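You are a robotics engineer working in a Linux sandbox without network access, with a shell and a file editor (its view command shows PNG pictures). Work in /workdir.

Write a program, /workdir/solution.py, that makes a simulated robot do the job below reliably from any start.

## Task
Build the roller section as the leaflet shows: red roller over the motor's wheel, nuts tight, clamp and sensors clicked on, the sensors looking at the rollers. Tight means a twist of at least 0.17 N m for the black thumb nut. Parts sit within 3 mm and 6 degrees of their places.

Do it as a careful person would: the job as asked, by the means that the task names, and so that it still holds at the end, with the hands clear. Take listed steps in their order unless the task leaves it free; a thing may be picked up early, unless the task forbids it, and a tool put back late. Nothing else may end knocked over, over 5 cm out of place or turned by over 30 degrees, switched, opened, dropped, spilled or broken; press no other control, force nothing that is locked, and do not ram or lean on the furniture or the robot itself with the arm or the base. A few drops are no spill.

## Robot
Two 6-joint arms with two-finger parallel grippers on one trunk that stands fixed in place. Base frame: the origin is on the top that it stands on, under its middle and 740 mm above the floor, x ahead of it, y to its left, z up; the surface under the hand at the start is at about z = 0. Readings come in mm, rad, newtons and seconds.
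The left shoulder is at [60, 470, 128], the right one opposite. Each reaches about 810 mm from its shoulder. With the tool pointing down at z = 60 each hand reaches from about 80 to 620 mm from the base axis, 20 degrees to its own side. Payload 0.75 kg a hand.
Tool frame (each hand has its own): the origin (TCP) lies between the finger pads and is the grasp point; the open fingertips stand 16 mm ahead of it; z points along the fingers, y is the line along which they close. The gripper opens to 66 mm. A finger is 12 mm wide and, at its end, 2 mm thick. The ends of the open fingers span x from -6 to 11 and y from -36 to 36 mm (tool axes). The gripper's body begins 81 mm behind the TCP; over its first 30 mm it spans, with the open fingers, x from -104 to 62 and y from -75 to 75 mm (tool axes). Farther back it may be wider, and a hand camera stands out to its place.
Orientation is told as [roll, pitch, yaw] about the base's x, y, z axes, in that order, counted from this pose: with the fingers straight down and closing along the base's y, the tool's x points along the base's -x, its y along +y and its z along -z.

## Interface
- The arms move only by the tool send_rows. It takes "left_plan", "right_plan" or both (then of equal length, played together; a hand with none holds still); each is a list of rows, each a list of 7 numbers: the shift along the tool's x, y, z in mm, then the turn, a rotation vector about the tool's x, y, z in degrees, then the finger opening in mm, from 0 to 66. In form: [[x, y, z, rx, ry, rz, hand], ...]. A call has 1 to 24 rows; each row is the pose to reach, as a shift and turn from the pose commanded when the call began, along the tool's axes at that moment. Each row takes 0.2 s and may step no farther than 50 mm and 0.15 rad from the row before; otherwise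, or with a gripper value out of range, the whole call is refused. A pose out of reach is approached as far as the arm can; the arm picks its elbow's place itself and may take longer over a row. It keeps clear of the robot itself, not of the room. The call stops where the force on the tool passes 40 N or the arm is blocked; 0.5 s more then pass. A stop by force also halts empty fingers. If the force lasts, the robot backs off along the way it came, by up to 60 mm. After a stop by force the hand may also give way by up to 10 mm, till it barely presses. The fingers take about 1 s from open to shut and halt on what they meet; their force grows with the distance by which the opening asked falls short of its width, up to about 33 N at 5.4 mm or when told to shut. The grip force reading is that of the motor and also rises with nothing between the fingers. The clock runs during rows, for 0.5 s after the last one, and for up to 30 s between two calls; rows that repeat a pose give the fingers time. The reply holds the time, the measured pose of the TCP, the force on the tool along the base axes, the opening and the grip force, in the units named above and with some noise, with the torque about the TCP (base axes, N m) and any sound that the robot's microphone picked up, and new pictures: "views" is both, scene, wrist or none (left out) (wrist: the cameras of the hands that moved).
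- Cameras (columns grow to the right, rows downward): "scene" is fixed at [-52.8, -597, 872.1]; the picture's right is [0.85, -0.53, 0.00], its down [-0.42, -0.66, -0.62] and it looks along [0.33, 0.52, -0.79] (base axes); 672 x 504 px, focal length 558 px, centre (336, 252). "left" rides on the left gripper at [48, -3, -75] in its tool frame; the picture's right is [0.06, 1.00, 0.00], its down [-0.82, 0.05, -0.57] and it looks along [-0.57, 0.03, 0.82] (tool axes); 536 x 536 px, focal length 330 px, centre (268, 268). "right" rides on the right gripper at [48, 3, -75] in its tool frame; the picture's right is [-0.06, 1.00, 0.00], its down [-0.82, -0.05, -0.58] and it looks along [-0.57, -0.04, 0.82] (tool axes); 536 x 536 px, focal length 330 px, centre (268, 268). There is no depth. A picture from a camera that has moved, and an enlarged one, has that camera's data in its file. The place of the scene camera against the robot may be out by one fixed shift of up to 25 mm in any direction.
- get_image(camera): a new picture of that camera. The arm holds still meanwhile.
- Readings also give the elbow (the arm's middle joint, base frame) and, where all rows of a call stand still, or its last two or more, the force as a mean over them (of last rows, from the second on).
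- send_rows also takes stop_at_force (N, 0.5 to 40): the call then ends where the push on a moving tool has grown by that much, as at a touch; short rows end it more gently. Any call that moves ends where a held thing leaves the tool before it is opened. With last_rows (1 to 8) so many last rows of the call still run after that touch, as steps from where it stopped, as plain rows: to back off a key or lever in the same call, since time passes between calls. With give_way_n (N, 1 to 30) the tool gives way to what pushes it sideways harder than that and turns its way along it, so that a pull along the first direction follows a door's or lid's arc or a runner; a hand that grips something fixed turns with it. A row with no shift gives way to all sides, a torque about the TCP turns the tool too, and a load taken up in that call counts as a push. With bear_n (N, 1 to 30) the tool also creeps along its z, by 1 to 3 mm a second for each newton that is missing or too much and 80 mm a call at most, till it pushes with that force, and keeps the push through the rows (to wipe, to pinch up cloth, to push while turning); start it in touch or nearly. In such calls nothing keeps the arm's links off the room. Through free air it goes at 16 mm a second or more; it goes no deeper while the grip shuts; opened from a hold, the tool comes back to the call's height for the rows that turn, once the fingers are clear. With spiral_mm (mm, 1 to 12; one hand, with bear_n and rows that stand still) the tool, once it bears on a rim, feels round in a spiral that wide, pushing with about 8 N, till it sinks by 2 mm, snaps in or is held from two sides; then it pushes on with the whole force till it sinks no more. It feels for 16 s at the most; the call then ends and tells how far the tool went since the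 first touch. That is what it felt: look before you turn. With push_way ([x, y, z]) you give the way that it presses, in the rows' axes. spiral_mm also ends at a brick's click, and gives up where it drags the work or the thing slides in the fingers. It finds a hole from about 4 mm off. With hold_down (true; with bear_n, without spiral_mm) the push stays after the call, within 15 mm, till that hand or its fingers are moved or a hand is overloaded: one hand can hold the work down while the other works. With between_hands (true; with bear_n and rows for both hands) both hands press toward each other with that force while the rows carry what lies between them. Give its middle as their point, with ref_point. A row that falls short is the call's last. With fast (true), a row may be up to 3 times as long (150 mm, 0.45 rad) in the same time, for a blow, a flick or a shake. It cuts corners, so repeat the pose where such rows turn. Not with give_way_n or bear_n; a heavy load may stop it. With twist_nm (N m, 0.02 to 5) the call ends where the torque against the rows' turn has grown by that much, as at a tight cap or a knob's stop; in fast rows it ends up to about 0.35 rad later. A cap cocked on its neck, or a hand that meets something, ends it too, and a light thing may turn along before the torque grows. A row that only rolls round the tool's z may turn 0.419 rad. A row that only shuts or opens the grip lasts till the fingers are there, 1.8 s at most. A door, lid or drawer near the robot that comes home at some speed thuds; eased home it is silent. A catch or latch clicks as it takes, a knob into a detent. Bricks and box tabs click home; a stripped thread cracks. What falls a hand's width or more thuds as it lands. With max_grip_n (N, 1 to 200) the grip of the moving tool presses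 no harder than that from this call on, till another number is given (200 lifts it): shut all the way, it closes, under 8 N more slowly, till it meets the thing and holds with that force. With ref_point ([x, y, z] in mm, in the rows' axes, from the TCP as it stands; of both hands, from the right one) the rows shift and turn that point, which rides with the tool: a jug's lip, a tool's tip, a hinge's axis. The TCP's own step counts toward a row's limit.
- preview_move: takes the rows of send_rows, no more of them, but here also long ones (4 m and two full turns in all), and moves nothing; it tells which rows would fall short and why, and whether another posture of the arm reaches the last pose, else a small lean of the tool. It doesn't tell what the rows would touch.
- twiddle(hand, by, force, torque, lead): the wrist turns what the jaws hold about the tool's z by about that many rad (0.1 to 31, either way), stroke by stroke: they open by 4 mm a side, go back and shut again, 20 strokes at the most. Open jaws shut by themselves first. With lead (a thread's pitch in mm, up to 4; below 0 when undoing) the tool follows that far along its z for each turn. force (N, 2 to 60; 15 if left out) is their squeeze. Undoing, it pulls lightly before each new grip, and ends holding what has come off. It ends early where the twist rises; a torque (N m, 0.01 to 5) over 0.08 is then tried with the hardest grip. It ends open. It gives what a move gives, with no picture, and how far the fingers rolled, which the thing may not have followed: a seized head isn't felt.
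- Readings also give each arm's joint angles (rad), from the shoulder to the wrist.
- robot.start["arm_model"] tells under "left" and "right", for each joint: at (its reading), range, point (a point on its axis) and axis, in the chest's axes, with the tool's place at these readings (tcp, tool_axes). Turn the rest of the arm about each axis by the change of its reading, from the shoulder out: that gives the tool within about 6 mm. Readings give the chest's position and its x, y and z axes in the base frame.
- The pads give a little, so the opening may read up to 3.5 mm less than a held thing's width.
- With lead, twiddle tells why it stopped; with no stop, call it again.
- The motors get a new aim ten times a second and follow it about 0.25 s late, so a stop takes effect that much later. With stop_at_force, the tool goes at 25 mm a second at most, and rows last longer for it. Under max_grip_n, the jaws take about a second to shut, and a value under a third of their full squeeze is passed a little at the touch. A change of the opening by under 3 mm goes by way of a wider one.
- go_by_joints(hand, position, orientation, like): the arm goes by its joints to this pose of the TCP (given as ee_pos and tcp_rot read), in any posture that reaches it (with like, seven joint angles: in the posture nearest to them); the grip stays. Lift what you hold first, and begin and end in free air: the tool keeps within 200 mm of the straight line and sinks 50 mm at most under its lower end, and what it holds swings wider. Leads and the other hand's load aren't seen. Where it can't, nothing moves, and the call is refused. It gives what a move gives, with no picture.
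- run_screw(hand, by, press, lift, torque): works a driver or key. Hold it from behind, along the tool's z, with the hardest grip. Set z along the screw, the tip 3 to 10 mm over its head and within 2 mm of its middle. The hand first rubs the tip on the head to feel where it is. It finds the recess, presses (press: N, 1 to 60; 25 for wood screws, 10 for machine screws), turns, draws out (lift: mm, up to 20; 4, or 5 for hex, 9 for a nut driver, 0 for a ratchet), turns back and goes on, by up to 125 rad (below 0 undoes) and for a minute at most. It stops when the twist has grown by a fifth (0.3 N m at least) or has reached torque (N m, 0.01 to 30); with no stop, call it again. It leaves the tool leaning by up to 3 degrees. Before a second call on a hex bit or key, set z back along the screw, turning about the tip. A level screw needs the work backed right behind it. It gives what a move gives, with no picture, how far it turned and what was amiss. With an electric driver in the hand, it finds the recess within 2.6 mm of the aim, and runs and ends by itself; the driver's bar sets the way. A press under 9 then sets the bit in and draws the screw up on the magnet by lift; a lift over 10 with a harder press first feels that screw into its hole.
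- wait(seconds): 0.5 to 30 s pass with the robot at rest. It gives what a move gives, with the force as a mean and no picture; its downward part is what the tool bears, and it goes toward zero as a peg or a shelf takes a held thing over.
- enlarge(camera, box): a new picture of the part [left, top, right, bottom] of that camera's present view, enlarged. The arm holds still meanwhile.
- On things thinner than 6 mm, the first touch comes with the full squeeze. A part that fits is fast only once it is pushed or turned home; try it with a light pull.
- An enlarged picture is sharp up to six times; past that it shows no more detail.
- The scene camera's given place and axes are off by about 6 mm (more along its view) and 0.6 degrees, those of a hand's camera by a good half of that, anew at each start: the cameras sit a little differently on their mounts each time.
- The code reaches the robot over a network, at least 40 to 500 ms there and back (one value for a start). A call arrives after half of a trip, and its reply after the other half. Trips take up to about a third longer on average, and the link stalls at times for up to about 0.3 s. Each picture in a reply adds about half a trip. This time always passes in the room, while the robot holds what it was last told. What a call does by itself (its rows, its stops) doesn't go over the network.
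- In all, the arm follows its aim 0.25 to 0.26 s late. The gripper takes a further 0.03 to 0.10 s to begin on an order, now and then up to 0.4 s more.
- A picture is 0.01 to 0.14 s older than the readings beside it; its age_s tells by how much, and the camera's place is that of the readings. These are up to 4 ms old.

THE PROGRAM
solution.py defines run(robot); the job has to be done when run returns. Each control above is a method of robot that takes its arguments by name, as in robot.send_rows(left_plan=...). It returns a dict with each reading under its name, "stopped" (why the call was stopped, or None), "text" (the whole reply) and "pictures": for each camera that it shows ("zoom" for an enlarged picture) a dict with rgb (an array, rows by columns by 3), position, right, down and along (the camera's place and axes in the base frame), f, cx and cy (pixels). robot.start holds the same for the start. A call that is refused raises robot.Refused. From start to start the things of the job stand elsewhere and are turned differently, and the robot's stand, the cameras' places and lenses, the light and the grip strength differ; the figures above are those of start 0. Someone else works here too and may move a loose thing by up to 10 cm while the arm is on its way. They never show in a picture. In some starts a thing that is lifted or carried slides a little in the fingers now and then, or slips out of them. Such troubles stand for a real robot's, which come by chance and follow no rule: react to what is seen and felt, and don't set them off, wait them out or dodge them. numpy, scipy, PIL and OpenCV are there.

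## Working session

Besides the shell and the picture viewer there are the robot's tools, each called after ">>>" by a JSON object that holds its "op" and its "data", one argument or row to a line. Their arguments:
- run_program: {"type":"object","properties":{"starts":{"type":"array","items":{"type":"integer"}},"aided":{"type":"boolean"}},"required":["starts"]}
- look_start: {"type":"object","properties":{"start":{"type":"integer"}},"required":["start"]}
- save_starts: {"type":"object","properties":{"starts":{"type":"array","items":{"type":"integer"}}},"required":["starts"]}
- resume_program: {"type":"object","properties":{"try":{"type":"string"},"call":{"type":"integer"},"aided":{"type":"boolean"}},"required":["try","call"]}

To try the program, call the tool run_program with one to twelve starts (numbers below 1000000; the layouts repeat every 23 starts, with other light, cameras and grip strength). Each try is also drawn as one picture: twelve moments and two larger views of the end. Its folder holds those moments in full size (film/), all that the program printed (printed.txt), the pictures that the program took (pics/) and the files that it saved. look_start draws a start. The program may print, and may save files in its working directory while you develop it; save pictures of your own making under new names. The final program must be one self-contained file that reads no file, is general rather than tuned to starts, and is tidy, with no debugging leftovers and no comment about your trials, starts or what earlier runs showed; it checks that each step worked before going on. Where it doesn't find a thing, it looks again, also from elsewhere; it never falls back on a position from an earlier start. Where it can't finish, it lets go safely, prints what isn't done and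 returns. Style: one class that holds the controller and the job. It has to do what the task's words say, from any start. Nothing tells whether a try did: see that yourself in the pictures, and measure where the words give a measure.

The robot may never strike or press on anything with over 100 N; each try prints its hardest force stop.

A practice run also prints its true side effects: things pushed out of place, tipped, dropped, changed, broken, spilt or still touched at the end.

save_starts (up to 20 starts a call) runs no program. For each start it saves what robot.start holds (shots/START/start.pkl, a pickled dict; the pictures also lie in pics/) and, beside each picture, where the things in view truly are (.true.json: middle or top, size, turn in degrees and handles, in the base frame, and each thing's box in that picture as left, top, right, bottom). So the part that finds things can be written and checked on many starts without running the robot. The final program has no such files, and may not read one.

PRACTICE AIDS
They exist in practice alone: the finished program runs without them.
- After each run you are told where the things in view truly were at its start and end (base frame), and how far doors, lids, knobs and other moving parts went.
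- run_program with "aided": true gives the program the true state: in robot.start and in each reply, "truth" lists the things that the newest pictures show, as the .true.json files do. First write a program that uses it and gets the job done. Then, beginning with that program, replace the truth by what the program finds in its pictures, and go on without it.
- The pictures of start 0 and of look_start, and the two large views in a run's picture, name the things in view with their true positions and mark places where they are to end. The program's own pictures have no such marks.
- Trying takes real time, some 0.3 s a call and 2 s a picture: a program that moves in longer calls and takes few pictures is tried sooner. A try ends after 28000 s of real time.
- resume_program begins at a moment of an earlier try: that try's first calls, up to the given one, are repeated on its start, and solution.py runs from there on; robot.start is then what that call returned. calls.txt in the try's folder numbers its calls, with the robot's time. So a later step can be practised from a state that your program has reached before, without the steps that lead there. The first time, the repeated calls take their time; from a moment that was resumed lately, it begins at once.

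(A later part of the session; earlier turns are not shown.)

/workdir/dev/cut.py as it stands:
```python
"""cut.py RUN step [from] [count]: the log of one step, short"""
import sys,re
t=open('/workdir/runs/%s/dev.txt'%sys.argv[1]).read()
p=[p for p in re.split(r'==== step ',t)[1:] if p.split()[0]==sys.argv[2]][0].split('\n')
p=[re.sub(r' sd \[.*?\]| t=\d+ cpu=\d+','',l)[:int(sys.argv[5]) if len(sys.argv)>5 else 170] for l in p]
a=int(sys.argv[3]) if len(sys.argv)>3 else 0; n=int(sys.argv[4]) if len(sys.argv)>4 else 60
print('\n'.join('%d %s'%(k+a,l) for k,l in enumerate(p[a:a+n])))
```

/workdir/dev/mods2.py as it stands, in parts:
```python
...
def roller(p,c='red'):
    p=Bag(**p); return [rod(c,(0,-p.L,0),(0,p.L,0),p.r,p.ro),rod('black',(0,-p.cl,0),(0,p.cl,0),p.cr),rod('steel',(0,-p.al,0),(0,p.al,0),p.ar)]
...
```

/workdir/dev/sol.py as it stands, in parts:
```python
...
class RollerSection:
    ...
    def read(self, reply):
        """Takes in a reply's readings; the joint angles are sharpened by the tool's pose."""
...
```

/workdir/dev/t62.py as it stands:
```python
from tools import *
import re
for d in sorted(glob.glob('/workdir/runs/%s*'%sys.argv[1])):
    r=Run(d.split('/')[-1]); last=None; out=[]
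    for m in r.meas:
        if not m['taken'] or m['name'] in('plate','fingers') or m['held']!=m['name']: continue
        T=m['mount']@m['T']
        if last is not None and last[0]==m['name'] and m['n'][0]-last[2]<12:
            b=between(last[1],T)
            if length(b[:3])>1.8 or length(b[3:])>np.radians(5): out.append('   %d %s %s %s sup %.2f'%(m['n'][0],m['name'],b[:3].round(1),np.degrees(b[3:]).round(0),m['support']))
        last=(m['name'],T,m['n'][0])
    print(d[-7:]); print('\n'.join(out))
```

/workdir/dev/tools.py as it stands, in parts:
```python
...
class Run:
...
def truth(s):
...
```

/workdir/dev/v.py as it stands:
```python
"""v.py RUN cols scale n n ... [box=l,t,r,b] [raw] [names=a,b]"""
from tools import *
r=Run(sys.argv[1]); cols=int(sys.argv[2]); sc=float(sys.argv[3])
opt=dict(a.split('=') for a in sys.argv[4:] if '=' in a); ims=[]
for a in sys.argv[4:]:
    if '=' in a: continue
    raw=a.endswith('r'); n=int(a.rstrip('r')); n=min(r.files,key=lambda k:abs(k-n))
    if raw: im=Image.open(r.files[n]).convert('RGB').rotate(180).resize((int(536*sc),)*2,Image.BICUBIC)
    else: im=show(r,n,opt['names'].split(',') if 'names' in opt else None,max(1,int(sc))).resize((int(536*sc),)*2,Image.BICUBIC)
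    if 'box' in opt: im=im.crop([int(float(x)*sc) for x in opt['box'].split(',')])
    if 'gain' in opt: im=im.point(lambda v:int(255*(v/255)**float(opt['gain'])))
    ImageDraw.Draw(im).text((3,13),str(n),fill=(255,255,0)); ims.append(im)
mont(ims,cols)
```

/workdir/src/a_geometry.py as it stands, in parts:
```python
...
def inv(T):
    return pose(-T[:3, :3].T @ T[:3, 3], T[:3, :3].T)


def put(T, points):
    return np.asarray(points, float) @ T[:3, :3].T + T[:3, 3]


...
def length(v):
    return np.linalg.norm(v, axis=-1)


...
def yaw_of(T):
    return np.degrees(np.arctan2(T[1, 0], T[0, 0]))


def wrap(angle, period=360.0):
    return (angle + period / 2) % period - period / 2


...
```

View /tmp/a.png

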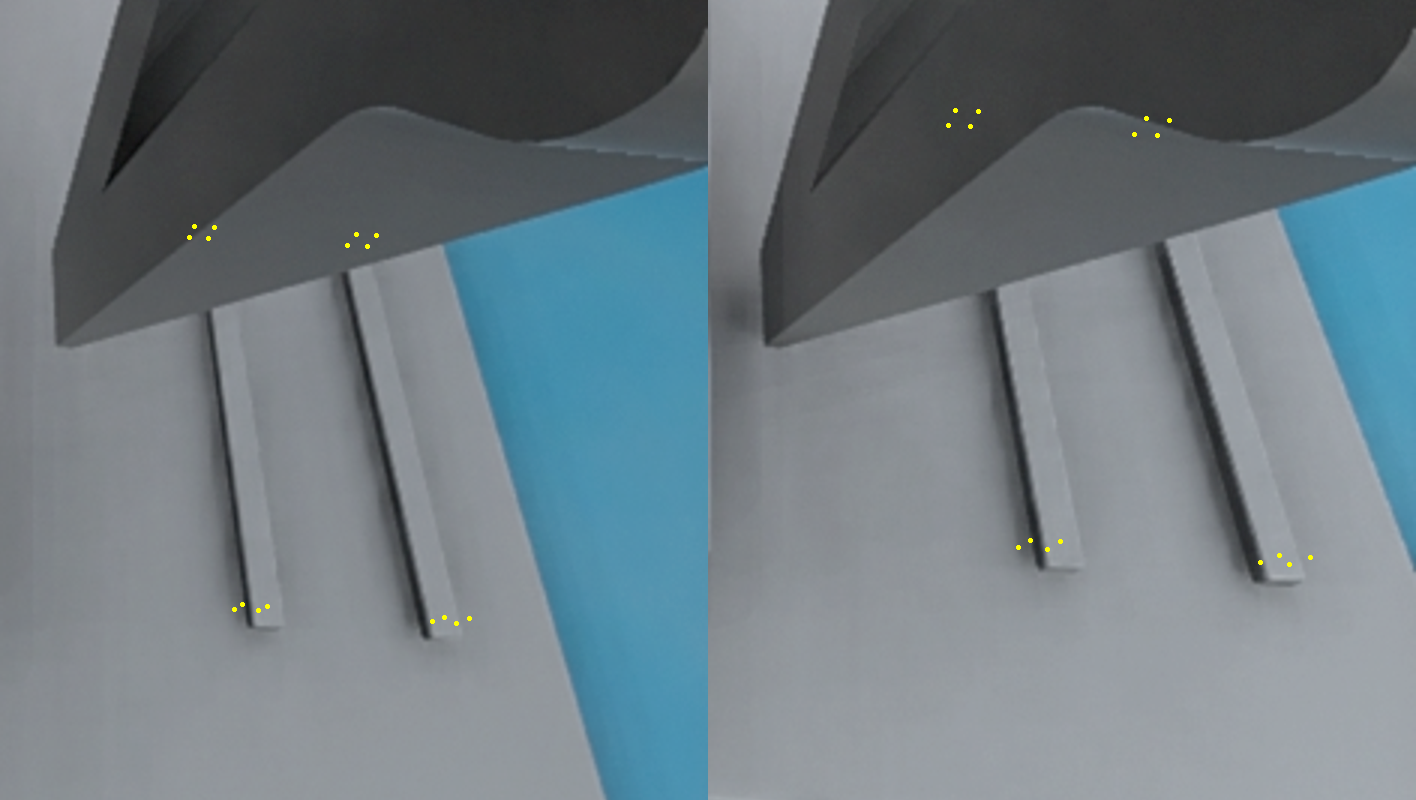

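```bash
cd /workdir/dev; cat > t85.py <<'EOF'
from tools import *
H=[]
for d in sorted(glob.glob('/workdir/runs/02[12]*')):
    r=Run(d.split('/')[-1]); last=None
    for m in r.meas:
        if m['taken'] and 'roller' in m['name'] and m['held']==m['name']:
            T=m['mount']@m['T']; W=m['camera']@m['T']; tool=m['camera']@inv(m['mount'])
            if length(T[:3,3])>40: continue
            if W[2,3]<19 and W[2,3]>13:
                tips=put(tool,[(x,y,16) for x in (-2.1,7.8) for y in (-11,11)])[:,2]-W[2,3]
                H.append((tips.min(),tips.mean(),d[-2:],m['n'][0]))
H.sort(); print(len(H),[(round(float(a),1),round(float(b),1),c,n) for a,b,c,n in H[:12]]); print(np.percentile([h[1] for h in H],[5,25,50,75,95,100]))
EOF
python t85.py; python t62.py 02 | grep -B1 roller | grep -v "^--" | head -50
```

```text
124 [(-8.6, -8.6, '86', 1342), (-8.5, -7.2, '77', 1100), (-8.4, -8.3, '59', 1068), (-8.3, -8.3, '84', 1128), (-8.3, -8.3, '61', 958), (-8.2, -8.2, '90', 1060), (-8.2, -8.2, '67', 1424), (-8.1, -8.1, '67', 1367), (-8.1, -6.9, '64', 1552), (-8.1, -8.1, '65', 1138), (-8.1, -8.1, '56', 1130), (-8.1, -7.9, '56', 1096)]
[-8.09 -7.47 -7.18 -6.58 -6.   -4.59]
start33
   1195 steel roller [-0.1 -0.   3.2] [ 0.  0. -0.] sup 0.78
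start37
   1047 steel roller [-0.1  0.1 -0.2] [-0.  6. -1.] sup 0.75
   1052 steel roller [-0.  -0.   0.4] [ 0. -5.  1.] sup 0.85
   1215 red roller [ 0.2 -0.1  5.4] [ 0.  1. -0.] sup 0.91
   1164 clamp [5.  0.  1.2] [ 0.  7. -2.] sup 0.95
   2104 steel roller [ 0.1 -0.  -0.2] [8. 0. 0.] sup 0.77
start43
   1066 steel roller [-0.1 -0.1 -0.7] [ 0. -7. -0.] sup 0.67
   959 nut [ 0.6  0.  -1.8] [-1. -3.  0.] sup 0.74
   1190 steel roller [-0.2  0.1 -0.3] [-0.  7. -1.] sup 0.77
   1196 steel roller [ 0.4 -0.1 -0.1] [ 0. -8.  1.] sup 0.78
   762 nut [0.9 0.1 1.5] [ -3.  -1. 179.] sup 0.66
   975 steel roller [0.8 0.  1.3] [   2.    0. -180.] sup 0.80
   1013 steel roller [ 0.3  0.  -1.7] [ -1.  -0. 180.] sup 0.76
   1075 steel roller [-0.   0.   0.2] [ -2.   0. 180.] sup 0.80
   1716 red roller [ 0.9  0.  -2.5] [-32. -14.   5.] sup 0.88
   319 pink frame [-1.5  0.2  8.8] [ 0. -1.  0.] sup 0.94
   1310 steel roller [ 0.9 -0.1 -1.9] [0. 1. 0.] sup 0.58
   503 clamp [ 1.7 -0.4  0.4] [ 1.  2. -1.] sup 0.88
   1429 steel roller [ 0.5 -0.   8.6] [-0. -0. -1.] sup 0.79
   93 motor [-0.5 -0.7 13.7] [ 1. -0. -1.] sup 0.72
   1090 steel roller [-0.3 -0.   0.1] [-0.  6. -1.] sup 0.81
start90
   1069 steel roller [-0.  -0.1 -0.9] [ 0. -5. -0.] sup 0.53
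```

```bash
cd /workdir/dev; python cut.py 022_start89 10 12 200 130 | awk '!/sup 0.[0-4]/' | head -40; tail -30 /workdir/runs/022_start89/dev.txt | grep -i roller; python v.py 022_start89 2 1.3 1351 1351r
```

```text
16    picked False
17 #1351 search  
18    pic [1353] l plate sup 0.65 n 27 move [-1.08 -1.22 -1.44 | -0.06 0.20 -0.13] 
26    pic [1353] l steel roller sup 0.58 n 36 move [0.43 1.15 0.12 | -0.06 -0.00 0.12] 
27    pic [1355] l plate sup 0.92 n 142 move [-1.12 -0.36 -0.59 | -0.00 0.08 -0.03] 
32    pic [1355] l steel roller sup 0.51 n 36 move [-1.34 1.29 0.51 | 0.04 -0.00 0.68] 
36 #1355 search  
37    pic [1357] l plate sup 0.81 n 17 move [-0.65 -0.49 -0.92 | -0.05 0.11 -0.03] 
42    pic [1357] l steel roller sup 0.51 n 29 move [-1.02 0.43 -0.18 | -0.06 0.00 0.69] 
47    pic [1357] l steel roller sup 0.50 n 34 move [-0.45 0.90 0.17 | -0.07 -0.00 0.29] 
48    pic [1359] l plate sup 0.89 n 115 move [-0.28 -1.15 -0.12 | -0.06 -0.02 -0.11] 
55 #1359 search  
56    pic [1362] r plate sup 0.86 n 65 move [-0.83 -0.41 0.92 | 0.03 0.16 0.06] 
58    pic [1366] r plate sup 0.95 n 46 move [0.12 -0.60 -0.00 | -0.03 -0.00 0.04] 
63    pic [1368] r plate sup 0.86 n 28 move [0.05 -0.09 -0.05 | 0.02 -0.03 0.07] 
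64    pic [1370] r plate sup 0.94 n 184 move [0.16 -0.28 -0.74 | -0.01 -0.10 0.06] 
70    pic [1374] r plate sup 0.68 n 14 move [-0.25 0.28 -0.40 | 0.04 -0.01 -0.02] 
72    pic [1379] r plate sup 0.90 n 115 move [-0.04 -0.98 -0.50 | -0.08 -0.09 0.08] 
78    pic [1381] r plate sup 0.87 n 107 move [-0.02 -0.81 -0.28 | -0.14 0.03 -0.05] 
79    pic [1383] r plate sup 0.91 n 136 move [-0.69 -0.52 0.45 | -0.05 0.13 0.07] 
81    pic [1389] l plate sup 0.87 n 94 move [-0.15 -0.48 -0.35 | -0.09 0.07 0.15] 
89    pic [1393] l plate sup 0.89 n 87 move [-0.81 -0.73 -1.14 | -0.04 0.14 -0.06] 
94    pic [1395] l plate sup 0.53 n 73 move [-0.89 -0.98 -0.68 | -0.03 0.15 -0.11] 
101    pic [1397] l plate sup 0.73 n 191 move [-0.28 -0.40 0.39 | -0.05 -0.03 0.02] 
102    pic [1397] l steel roller sup 0.54 n 13 move [0.17 -1.04 0.33 | -0.02 -0.01 0.68] 
106    pic [1397] l steel roller sup 0.50 n 42 move [-1.27 0.89 0.83 | 0.00 -0.00 0.37] 
107    pic [1399] l plate sup 0.89 n 17 move [-0.60 -0.36 -0.82 | -0.05 0.09 0.00] 
110    pic [1399] l steel roller sup 0.56 n 40 move [-0.79 0.04 0.70 | 0.08 -0.00 0.33] 
112    pic [1399] l steel roller sup 0.68 n 41 move [-0.63 -0.00 1.35 | 0.07 -0.01 0.13] 
115    pic [1399] l steel roller sup 0.63 n 45 move [-0.71 0.22 1.32 | 0.04 -0.01 -0.03] 
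116    pic [1401] l plate sup 0.93 n 75 move [0.25 0.28 0.20 | 0.03 -0.06 -0.00] 
123    pic [1407] l plate sup 0.92 n 116 move [-0.80 -0.43 0.55 | -0.02 0.01 0.02] 
125    pic [1409] l plate sup 0.84 n 76 move [-0.79 -0.91 0.16 | -0.07 0.07 0.07] 
126    pic [1411] l plate sup 0.92 n 153 move [0.08 0.10 -0.05 | -0.01 -0.05 -0.10] 
134 #1414 pick left steel roller cost 2.24 [228.88 381.99 23.50 | 0.00 0.00 8.88] w 22 at [225.92 381.53  15.  ] aside 0 
135    pic [1416] l red roller sup 0.84 n 55 move [0.13 -0.01 -0.10 | -0.18 0.01 0.13] 
147    picked False
148 #1416 search  
149    pic [1418] l plate sup 0.78 n 18 move [-0.60 -0.89 -0.98 | -0.06 0.12 -0.07] 
160    pic [1420] l plate sup 0.88 n 118 move [-0.12 -0.51 0.34 | 0.02 -0.05 -0.08] 
   pic [1524] l steel roller sup 0.50 n 35 move [-0.61 1.72 0.42 | 0.04 -0.00 0.72] sd [0.25 0.17 1.52 | 0.22 0.21 0.41] 
  !! fetch: the steel roller is out of reach
  !!! mount RuntimeError the steel roller is out of reach
red roller True [325.18 397.40 13.35 | -0.12 -0.14 98.76] 
steel roller False [0.00 0.00 0.00 | 0.00 0.00 0.00] 
steel roller False [217.99 430.77 15.00 | 0.00 0.00 98.88] 
steel roller True [302.79 -16.80 67.80 | 0.03 -0.09 -91.30] mounted [-0.04 -0.74 -0.45 | 0.10 -0.00 -0.76]
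steel roller True [566.93 -42.97 15.00 | 0.00 0.00 36.31] 
steel roller True [303.78 -55.17 67.79 | 0.31 -0.34 -90.53] mounted [0.33 0.61 -0.48 | 0.44 0.02 0.01]
```

View /tmp/a.png

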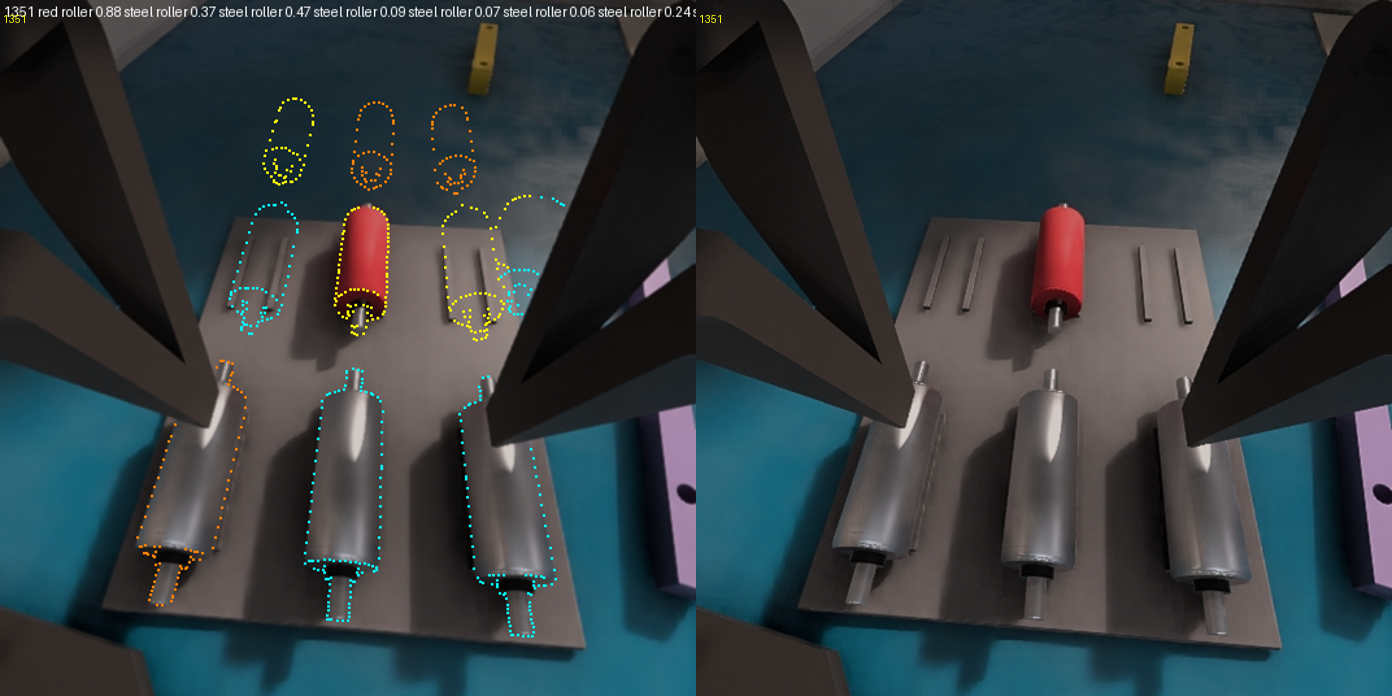

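```bash
cd /workdir/dev; cat > t86.py <<'EOF'
"""dataset of steel roller fits with labels"""
from tools import *
import re
out=[]
for d in sorted(glob.glob('/workdir/runs/02[0-2]*')):
    name=d.split('/')[-1]; s=int(name.split('start')[1]); r=Run(name); t=open(d+'/dev.txt').read()
    tr=[T for n,T in truth(s) if n=='steel roller']; red=[T for n,T in truth(s) if n=='red roller']
    if len(tr)<5 : continue
    picks=[(int(m[1]),np.array([float(x) for x in m[2].split()])) for m in re.finditer(r'#(\d+) t=\d+ cpu=\d+ pick \w+ steel roller[^\n]*at \[(.*?)\][^\n]*\n(?:   [^\n]*\n)*?   #(\d+) fingers 0',t)]
    picks=[(int(m[3]),np.array([float(x) for x in m[2].split()])) for m in re.finditer(r'#(\d+) t=\d+ cpu=\d+ pick \w+ steel roller[^\n]*at \[(.*?)\][^\n]*\n(?:   [^\n]*\n)*?   #(\d+) fingers 0',t)]
    end=min([n for n,p in picks if min(length(p[:2]-T[:2,3]) for T in tr)>22]+[1e9]+[int(x) for x in re.findall(r'#(\d+) send_rows: stopped',t) if int(x)>min([n for n,p in picks]+[1e9])])
    if s==90: end=1061
    seen=set(); npos=nneg=0
    for m in r.meas:
        n=m['n'][0]
        if m['name']!='steel roller' or m['wide'] or n>=end-8: continue
        G=m['camera']@m['guess']; W=m['camera']@m['T']
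        if m['held']=='steel roller' and length((m['mount']@m['guess'])[:3,3])<40: label='held'
        elif G[2,3]>40: label='seated'
        else:
            there=[T for T in tr if not any(k<=n and length(p[:2]-T[:2,3])<22 for k,p in picks)]
            dist=min([length(W[:2,3]-T[:2,3]) for T in there]+[1e9]); 
            ang=abs(wrap(yaw_of(W)-yaw_of(tr[0]),180))
            label='pos' if dist<12 and ang<6 else 'neg' if dist>30 else None
        key=(n,tuple((G[:3,3]/15).round()))
        if label is None or key in seen: continue
        seen.add(key)
        out.append(dict(run=name,n=n,label=label,guess=m['guess'],S=m['S'],camera=m['camera'],mount=m['mount'],width=m['width'],things=m['things'],plate=m['plate'],support=m['support'],count=m['count'],T=m['T'],raw=r.raw[n],file=r.files[n]))
pickle.dump(out,open('/tmp/steel.pkl','wb'))
import collections
print(collections.Counter((o['label'],o['guess'][2,3]<230) for o in out))
for lab in ('pos','neg','held','seated'):
    for near in (True,False):
        v=[o['support'] for o in out if o['label']==lab and (o['guess'][2,3]<230)==near and o['count']>8]
        if v: print(lab,near,len(v),np.percentile(v,[0,1,5,25,50,75,95,99,100]))
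EOF
python t86.py
```

```text
Counter({('neg', np.False_): 1721, ('held', np.True_): 561, ('pos', np.True_): 489, ('pos', np.False_): 416, ('neg', np.True_): 151, ('seated', np.True_): 106})
pos True 489 [0.34 0.37 0.45 0.54 0.63 0.76 0.87 0.91 0.93]
pos False 415 [0.13 0.23 0.32 0.42 0.51 0.69 0.87 0.91 0.93]
neg True 151 [0.   0.   0.01 0.03 0.15 0.22 0.39 0.71 0.75]
neg False 1718 [0.   0.   0.   0.02 0.13 0.28 0.45 0.55 0.64]
held True 561 [0.41 0.46 0.55 0.68 0.75 0.81 0.87 0.91 0.94]
seated True 106 [0.52 0.54 0.57 0.65 0.71 0.76 0.82 0.83 0.83]
```

```bash
cd /workdir; cp -r src src_022; wc -l src/*.py; cat src/a_geometry.py src/ab_models.py
```

```text
   257 src/a_geometry.py
   175 src/ab_models.py
   209 src/b_vision.py
   105 src/bb_spot.py
     9 src/build.py
   190 src/c1_belief.py
   240 src/c2_move.py
   124 src/c3_find.py
   408 src/c4_job.py
    15 src/experiments.py
   127 src/experiments_old.py
   103 src/hook.py
   101 src/hook_old.py
  2063 total
"""Builds the roller section with two arms, guided by the hand cameras.

Every part is a small set of convex solids. Parts are found by colour and located by fitting their
edges. One Kalman filter ties the parts, the plate, the camera mounts and the arms' joint errors
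together, and the arms are servoed through their joint friction to the poses that it gives.
Lengths are in mm.
"""
import contextlib
import functools
import itertools
import re
from types import SimpleNamespace as Bag

import cv2
import numpy as np
from scipy.linalg import block_diag
from scipy.spatial import ConvexHull
from scipy.spatial.transform import Rotation

cv2.setNumThreads(1)

UP = np.array([0.0, 0.0, 1.0])
TOOL_DOWN = np.diag([-1.0, 1.0, -1.0])


# ---------------------------------------------------------------------------------------- poses
def pose(at=(0, 0, 0), turn=None):
    """A 4x4 pose from a position and a rotation matrix."""
    T = np.eye(4)
    T[:3, 3] = at
    if turn is not None:
        T[:3, :3] = turn
    return T


def rot(vector):
    return cv2.Rodrigues(np.array(vector, float))[0]


def turned(x=0.0, y=0.0, z=0.0):
    """A pure turn: degrees about x, then y, then z."""
    return pose(turn=Rotation.from_euler("xyz", (x, y, z), degrees=True).as_matrix())


def flat(x, y, z=0.0, yaw=0.0):
    return pose((x, y, z), rot(UP * np.radians(yaw)))


def raised(T, height):
    return pose(UP * height) @ T


def inv(T):
    return pose(-T[:3, :3].T @ T[:3, 3], T[:3, :3].T)


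def put(T, points):
    return np.asarray(points, float) @ T[:3, :3].T + T[:3, 3]


def step(vector):
    """A pose from a shift and a rotation vector."""
    return pose(vector[:3], rot(vector[3:]))


def six(T):
    return np.r_[T[:3, 3], Rotation.from_matrix(T[:3, :3]).as_rotvec()]


def between(A, B):
    """The shift and the rotation vector, in base axes, that lead from pose A to pose B."""
    return six(pose(B[:3, 3] - A[:3, 3], B[:3, :3] @ A[:3, :3].T))


def skew(v):
    return np.array([[0, -v[2], v[1]], [v[2], 0, -v[0]], [-v[1], v[0], 0]])


def adjoint(T):
    """Carries a small step in T's own axes over to the axes that T is given in."""
    R = T[:3, :3]
    return np.block([[R, skew(T[:3, 3]) @ R], [np.zeros((3, 3)), R]])


def spread(mm, degrees):
    """Covariance of a small step with these standard deviations."""
    return np.diag(np.r_[np.ones(3) * mm, np.radians(np.ones(3) * degrees)] ** 2)


def level_spread(T, mm, degrees):
    """Covariance, in T's own axes, of a step whose standard deviations are told in base axes."""
    A = adjoint(pose(turn=T[:3, :3].T))
    return A @ spread(mm, degrees) @ A.T


def length(v):
    return np.linalg.norm(v, axis=-1)


def unit(v):
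    return v / (length(v)[..., None] + 1e-12)


def yaw_of(T):
    return np.degrees(np.arctan2(T[1, 0], T[0, 0]))


def wrap(angle, period=360.0):
    return (angle + period / 2) % period - period / 2


# ----------------------------------------------------------------------------------------- arms
JOINTS = [0, 1, 3, 4, 5, 6]
SHOULDER, ELBOW, ROLL = 1, 2, 5


def read_chain(start, side):
    """An arm's joint axes in the base frame."""
    model = start["arm_model"][side]
    square = lambda axes: Rotation.from_matrix(np.array(axes, float).T).as_matrix()
    chest = pose(start["chest position"], square(start["chest axes"]))
    at, point, axis, limits = (np.array(model[key], float)[JOINTS] for key in ("at", "point", "axis", "range"))
    return Bag(at=at, point=put(chest, point), axis=unit(axis @ chest[:3, :3].T), limits=limits,
               tool=chest @ pose(model["tcp"], square(model["tool_axes"])))


def forward(chain, q):
    """The tool's pose, its Jacobian, and a point on each joint's axis."""
    R, shift, axes, points = np.eye(3), np.zeros(3), np.empty((6, 3)), np.empty((6, 3))
    for j in range(6):
        axes[j], points[j] = R @ chain.axis[j], R @ chain.point[j] + shift
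        R = R @ rot(chain.axis[j] * (q[j] - chain.at[j]))
        shift = points[j] - R @ chain.point[j]
    T = pose(shift, R) @ chain.tool
    return T, np.vstack([np.cross(axes, T[:3, 3] - points).T, axes.T]), points


def backward(chain, T, q):
    """Joint angles near q that give this pose, or None."""
    for _ in range(40):
        now, J, _ = forward(chain, q)
        miss = between(now, T)
        if length(miss[:3]) < 1e-3 and length(miss[3:]) < 1e-5:
            return q
        change = np.linalg.lstsq(J, miss, rcond=None)[0]
        q = q + change * min(1.0, 0.4 / np.abs(change).max())
        if q[ELBOW] < 0.2:
            return None
    return None


def weight_torques(chain, q):
    """The rough torque (N m) that the arm's weight puts on each joint."""
    T, J, p = forward(chain, q)
    masses = (0.8, (p[1] + p[2]) / 2, 2), (0.8, (p[2] + p[4]) / 2, 3), (0.9, (p[4] + T[:3, 3]) / 2, 5)
    torques = np.zeros(6)
    for mass, at, borne_by in masses:
        torques[:borne_by] += (np.cross(at - p, -9.81e-3 * mass * UP) * J[3:].T).sum(1)[:borne_by]
    return torques


# --------------------------------------------------------------------------------------- solids
COLOURS = dict(mat=(35, 82, 103), plate=(192, 187, 182), pink=(150, 60, 78), green=(104, 136, 72),
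               navy=(32, 36, 72), grey=(66, 66, 68), steel=(140, 142, 144), gear=(114, 115, 117),
               black=(34, 34, 34), red=(148, 51, 58), purple=(115, 106, 146), yellow=(164, 144, 58),
               blue=(52, 84, 130), white=(200, 198, 198), cap=(91, 84, 86), tray=(60, 60, 62),
               hole=(36, 36, 36), bore=(14, 14, 14), olive=(56, 48, 16), hidden=(33, 33, 33))
PAINT = {name: k for k, name in enumerate(COLOURS)}
OPPONENT = np.array([[0.33, 0.33, 0.33], [0.7, -0.7, 0.0], [0.4, 0.4, -0.8]])
TINT = np.log(np.array(list(COLOURS.values()), float) + 12) @ OPPONENT.T


def hull(paint, corners, edges=(), rounding=0.0):
    """A convex solid; its edges are pairs of corner numbers."""
    corners = np.array(corners, float)
    planes = np.unique(np.round(ConvexHull(corners).equations, 6), axis=0)
    return Bag(paint=PAINT[paint], corners=corners, planes=planes, edges=list(edges), rounding=rounding, radius=None)


def prism(paint, outline, low, high, axis=2, rounding=0.0):
    """A convex outline drawn out from low to high along an axis."""
    n = len(outline)
    corners = [np.insert(np.array(p, float), axis, h) for h in (low, high) for p in outline]
    edges = [(a + k, a + (k + 1) % n) for a in (0, n) for k in range(n)] + [(k, k + n) for k in range(n)]
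    return hull(paint, corners, edges, rounding)


def box(paint, x0, x1, y0, y1, z0, z1, rounding=0.0):
    return prism(paint, [(x0, y0), (x1, y0), (x1, y1), (x0, y1)], z0, z1, 2, rounding)


def rod(paint, a, b, radius, rounding=0.0):
    a, b = np.array(a, float), np.array(b, float)
    axis = unit(b - a)
    u = unit(np.cross(axis, (0.3, 0.5, 0.8)))
    v = np.cross(axis, u)
    angles = np.arange(12)[:, None] * np.pi / 6
    ring = 1.02 * radius * (np.cos(angles) * u + np.sin(angles) * v)
    return Bag(paint=PAINT[paint], corners=np.vstack([a + ring, b + ring]), a=a, b=b, axis=axis, u=u, v=v,
               radius=radius, rounding=rounding)


def moved(solid, T):
    """A copy of a solid at another pose."""
    copy = Bag(**vars(solid))
    copy.corners = put(T, solid.corners)
    if solid.radius is None:
        copy.planes = solid.planes @ inv(T)
    else:
        copy.a, copy.b = put(T, [solid.a, solid.b])
        copy.axis, copy.u, copy.v = np.array([solid.axis, solid.u, solid.v]) @ T[:3, :3].T
    return copy


def edge_runs(s):
    """For each edge of a solid: its length, and a function from a fraction of it to point, way and two normals."""
    if s.radius is None:
        for i, j in s.edges:
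            a, b = s.corners[i], s.corners[j]
            off = np.abs(s.planes @ np.r_[a, 1]) + np.abs(s.planes @ np.r_[b, 1])
            first, second = s.planes[np.argsort(off)[:2], :3]
            way, span = unit(b - a), length(b - a) - 1.0 - s.rounding
            yield span, lambda t: ((a + b) / 2 + (t - 0.5) * span * way, way, first, second)
    else:
        out = lambda t: np.cos(2 * np.pi * t) * s.u + np.sin(2 * np.pi * t) * s.v
        for end, normal in ((s.a, -s.axis), (s.b, s.axis)):
            yield 2 * np.pi * s.radius, lambda t: (end + s.radius * out(t), out(t + 0.25), out(t), normal)


def shape(solids):
    """A rigid set of solids with points strewn along its edges.

    Each row holds a point, its edge's way and two normals, the solid's number, a serial number and the rounding.
    """
    rows = [np.zeros((0, 15))]
    for k, s in enumerate(solids):
        for span, run in edge_runs(s):
            n = max(0, int(span / 0.5))
            serial = np.arange(n)[:, None]
            columns = run((serial + 0.5) / max(n, 1)) + (k, serial - n // 2, s.rounding)
            rows.append(np.hstack([column + np.zeros((n, 1)) for column in columns]))
    return Bag(solids=solids, rows=np.vstack(rows), corners=np.vstack([s.corners for s in solids]))


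def clearance(solids, points):
    """About how far each of the points is from the solids."""
    least = np.full(len(points), np.inf)
    for s in solids:
        if s.radius is None:
            off = (points @ s.planes[:, :3].T + s.planes[:, 3]).max(1)
        else:
            h = (points - s.a) @ s.axis
            off = np.max([length(points - s.a - h[:, None] * s.axis) - s.radius, -h, h - length(s.b - s.a)], 0)
        least = np.minimum(least, off)
    return least


# ---------------------------------------------------------------------------------------- parts
# The plate's x runs along the roller section, its y points to the sensor posts and its top is at z = 0.
# A part's axes are those of the plate when it sits in its place.
PLATE_TOP = 16.0
WALL_TOP = 60.3
SLOTS = [38.0 * k - 95.0 for k in range(6)]


def hole(x, y, z, radius, paint="hole"):
    return rod(paint, (x, y, z - 0.1), (x, y, z + 0.02), radius)


def plate_solids():
    solids = [box("plate", -185, 185, -60, 80, -13, 0, 0.8)]
    for s, paint, edge in ((-1, "pink", -60), (1, "green", 80)):
        solids += [box(paint, -148, 148, 35 * s - 4, 35 * s + 4, -0.5, 0.03),
                   box("grey", 76 * s - 7, 76 * s + 7, 57, 71, 0, 58, 0.8),
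                   box("grey", 76 * s - 4, 76 * s + 4, 60, 68, 58, 68, 0.8),
                   box("grey", 44.2 * s - 77.5, 44.2 * s - 74.5, -12, 12, 0, 5, 0.5),
                   box("grey", -77, -57, 15.2 * s - 1.5, 15.2 * s + 1.5, 0, 5, 0.5),
                   rod("steel", (-44.2, 18.1 * s, 0), (-44.2, 18.1 * s, 7.5), 1.9)]
        for e in (-1, 1):
            solids += [rod("steel", (160 * e, 35 * s, 0), (160 * e, 35 * s, 17), 2.8),
                       box("navy", 170.6 * e, 185.9 * e, edge - 8 * s, edge + 0.9 * s, -13, 0.6, 0.8)]
    return solids


def motor_solids():
    return [box("green", -42, 42, -13, 13, 0, 5, 0.7), box("gear", -40.2, 4, -11.9, 11.9, 5, 33, 1.5),
            rod("steel", (4, 0, 17.7), (35.8, 0, 17.7), 12), rod("cap", (35.8, 0, 17.7), (41, 0, 17.7), 11.9, 1.0),
            rod("black", (-19, 14.6, 23.8), (-19, 21.5, 23.8), 16.7, 0.7),
            rod("pink", (-19, 21.4, 23.8), (-19, 21.6, 23.8), 9)]


def clamp_solids():
    legs = [box("pink", -8, 8, 14 * s, 22 * s, 0, 31, 0.7) for s in (-1, 1)]
    return [box("pink", -8, 8, -22, 22, 31, 35.5, 0.7)] + legs


def frame_solids(paint):
    floor = 49.3
    solids = [box(paint, -174, 174, -12, 12, 0, 5.5, 0.7), box(paint, -126, 126, -4, 4, 5.5, floor, 0.7)]
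    for a, b in zip([-126] + [x + 3.5 for x in SLOTS], [x - 3.5 for x in SLOTS] + [126]):
        outline = [(a, floor), (b, floor), (b, WALL_TOP - 2), (b - 2, WALL_TOP), (a + 2, WALL_TOP), (a, WALL_TOP - 2)]
        solids.append(prism(paint, outline, -4, 4, 1, 0.7))
    solids += [rod("steel", (x, 0, WALL_TOP), (x, 0, 69), 2.5, 1.0) for x in (-116, -76, 76, 116)]
    return solids + [hole(x, 0, 5.5, 3.6) for x in (-160, 160)]


def nut_solids():
    angles = np.radians(np.arange(12) * 30 + 15)
    return [prism("black", 12.35 * np.c_[np.cos(angles), np.sin(angles)], 4, 15, 2, 0.7),
            rod("black", (0, 0, 0), (0, 0, 4), 7), hole(0, 0, 15, 3.35, "bore")]


def roller_solids(paint):
    return [rod(paint, (0, -27, 0), (0, 27, 0), 11, 1.0), rod("black", (0, -30, 0), (0, 30, 0), 5),
            rod("steel", (0, -40, 0), (0, 40, 0), 3)]


def rail_solids():
    return [box("purple", -105, 105, -6, 6, 0, 12, 0.7)] + [hole(x, 0, 12, 3) for x in (-76, 76)]


def stop_solids():
    return [box("yellow", -7, 7, -43, 43, 0, 18, 0.7)] + [hole(0, y, 18, 3.2, "olive") for y in (-35, 35)]


def sensor_solids():
    return [box("blue", -13, 13, -9, 9, 0, 28, 0.8), prism("white", [(-8, 6), (0, -6), (8, 6)], 27.9, 28.03),
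            rod("black", (-4, -9, 22), (-4, -15, 22), 2.5, 1.5), rod("steel", (4, -9, 22), (4, -15, 22), 2.5, 1.5)]


def fingers(opening, paint="hidden"):
    """Both fingers in the tool's axes."""
    solids = []
    for s in (-1, 1):
        corners = np.array([(7.8, 0.1, 16), (-2.1, 0.1, 16), (7.8, 2, 16), (-2.1, 2, 16),
                            (22.8, 25.8, -50), (-23.7, 5.6, -50), (21.7, 5.6, -50), (-23.7, 25.8, -50)])
        root = [(-24, -49), (19, -41), (26.5, -46), (29, -53), (23, -85), (-35, -85)]
        solids += [hull(paint, (corners + (0, opening / 2, 0)) * (1, s, 1), [(0, 1), (2, 4), (1, 5)]),
                   hull("hidden", [(x, s * (opening / 2 + y), z) for x, z in root for y in (5.5, 32)])]
    return shape(solids)


def grasps(tip, across, width, leans=(0,), spins=(0,), pad=3.0):
    """Poses of the tool on a part: the fingertips go to tip and close along the axis across, on this width.

    The hand may lean about the closing line, and spin about the y of a round part.
    """
    return [Bag(width=width, T=turned(y=spin) @ pose(tip + UP * 5 * abs(np.sin(np.radians(lean))))
                @ turned(y=lean, z=flip + 90 * (across == "x")) @ pose(turn=TOOL_DOWN) @ pose((-pad, 0, -FINGERTIP[2])))
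            for flip in (0, 180) for lean in leans for spin in spins]


def kind(solids, paint, count, period, holds, rim, pegs=(0, 0), spins=(0,), rests=(0.0,), spares=(), click=False):
    """What the job needs to know about one kind of part.

    paint: the colour to look for; period: the turn after which it looks the same; spins: the same about its y;
    rim: its height over its seat when it first touches; pegs: this point and its opposite must be in line then;
    rests: the heights at which it may lie; spares: grasps for when the usual holds are awkward.
    The open fingers may come down off centre by one of the asides.
    """
    turns = [turned(y=spin, z=yaw) for yaw in range(0, 360, period) for spin in spins]
    return Bag(model=shape(solids), paint=PAINT[paint], count=count, period=period, grasps=holds, turns=turns, rim=rim,
               pegs=np.outer((-1, 1), np.r_[pegs, 0.0]), rests=rests, spares=spares, click=click,
               asides=(0, 4.5, -4.5) + (9.5, -9.5) * (len(spins) > 1))


def frame_kind(paint):
    return kind(frame_solids(paint), paint, 1, 180, grasps((0, 0, 40), "y", 8, TILTS), 17, (160, 0))


def roller_kind(paint, count):
    holds = [grasps((0, y, -7.5), "x", 22, (0, -14, 14, -28, 28), TILTS[:7]) for y in (0, 15)]
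    return kind(roller_solids(paint), paint, count, 180, holds[0], 13, (0, 35), TILTS[:7], (ON_TRAY, 11.0), holds[1])


FINGERTIP = np.array([3.0, 0.0, 16.0])
TILTS = (0, -8, 8, -16, 16, -24, 24, -32, 32)
PLATE = kind(plate_solids(), "plate", 1, 360, [], 0, rests=(PLATE_TOP,))
TRAY = shape([box("tray", -25, 25, -42, 42, 0, 3.9)])
ON_TRAY = 15.0
CRADLES = [pose((x, y, 0)) for x in (-50, 0, 50) for y in (-100, 0, 100) if x or y]  # a roller's neighbours in the tray
KINDS = {
    "pink frame": frame_kind("pink"),
    "green frame": frame_kind("green"),
    "rail": kind(rail_solids(), "purple", 2, 180, grasps((0, 0, 3), "y", 12, TILTS), 8.7, (76, 0)),
    "stop": kind(stop_solids(), "yellow", 2, 180, grasps((0, 0, 5), "x", 14, TILTS), 8.7, (0, 35)),
    "red roller": roller_kind("red", 1),
    "clamp": kind(clamp_solids(), "pink", 1, 180,
                  grasps((0, 0, 18), "y", 44, TILTS) + grasps((0, 0, 20), "x", 16, TILTS), 7.5, (0, 18),
                  spares=grasps((0, 16, 18), "x", 16, TILTS), click=True),
    "sensor": kind(sensor_solids(), "white", 2, 360, grasps((0, 0, 10), "x", 26, TILTS[:5]), 10, (8, 0), click=True),
    "motor": kind(motor_solids(), "gear", 1, 360, grasps((11, 0, 9), "y", 24), 5, (40, 0),
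                  spares=[grasp for grasp in grasps((13, 0, 9), "y", 24, TILTS) if grasp.T[0, 2] < -0.1]),
    "steel roller": roller_kind("steel", 5),
    "nut": kind(nut_solids(), "black", 4, 30, grasps((0, 0, 8), "y", 24, pad=0.5), 11.5),
}

# The leaflet's steps: the part, its seat on the plate, and the frames that carry it.
BOTH = ("pink frame", "green frame")
STEPS = ([("motor", flat(-76, 0), ()), ("clamp", flat(-44.2, 0), ()),
          ("green frame", flat(0, 35), ()), ("pink frame", flat(0, -35), ())]
         + [("nut", flat(x, y, 5.5), ()) for x in (160, -160) for y in (35, -35)]
         + [("red roller" if x == SLOTS[0] else "steel roller", flat(x, 0, 52.3), BOTH) for x in SLOTS[::-1]]
         + [("rail", flat(0, 35, WALL_TOP), BOTH[1:]), ("rail", flat(0, -35, WALL_TOP), BOTH[:1])]
         + [("stop", flat(x, 0, WALL_TOP), BOTH) for x in (116, -116)]
         + [("sensor", flat(x, 64, 58), ()) for x in (76, -76)])

# The hands keep off the back wall, its window sill, the side wall and the leaflet's stand, whose y counts from the
# plate's, and off the camera mast and the arms' feet.
SIDE_WALL = 585.0
ROOM = [box("mat", 733, 900, -900, 900, 0, 900), box("mat", 660, 900, -900, 900, 250, 900),
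        box("mat", -200, 900, SIDE_WALL, 900, 0, 900), prism("mat", [(505, 0), (645, 270), (700, 0)], -215, 215, 1)]
STANDS = [rod("mat", (0, 0, 0), (0, 0, 900), 55)]
STANDS += [rod("mat", (60, y, 0), (60, y, top), radius) for y in (-470, 470) for top, radius in ((50, 105), (150, 65))]


def cramp(gap):
    """What it costs to come this near to something."""
    return 4 * np.exp(-gap / 8) if gap > -3 else np.inf


@functools.cache
def hand_points(opening):
    """Points on the outside of the gripper, in the tool's axes."""
    finger = [(x, s * (opening / 2 + y), z) for s in (-1, 1) for z in np.linspace(16, -50, 9)
              for x in (7.8 + 0.23 * (16 - z), 3, -2.1 - 0.33 * (16 - z)) for y in (0.5, 2 + 0.36 * (16 - z))]
    body = [(x, y, z) for x in (-104, -78, -52, -25, 25, 62) for y in range(-75, 76, 25) for z in (-78, -115, -150)
            if min(abs(x), abs(y)) < 30]
    return np.array(finger + body)
```

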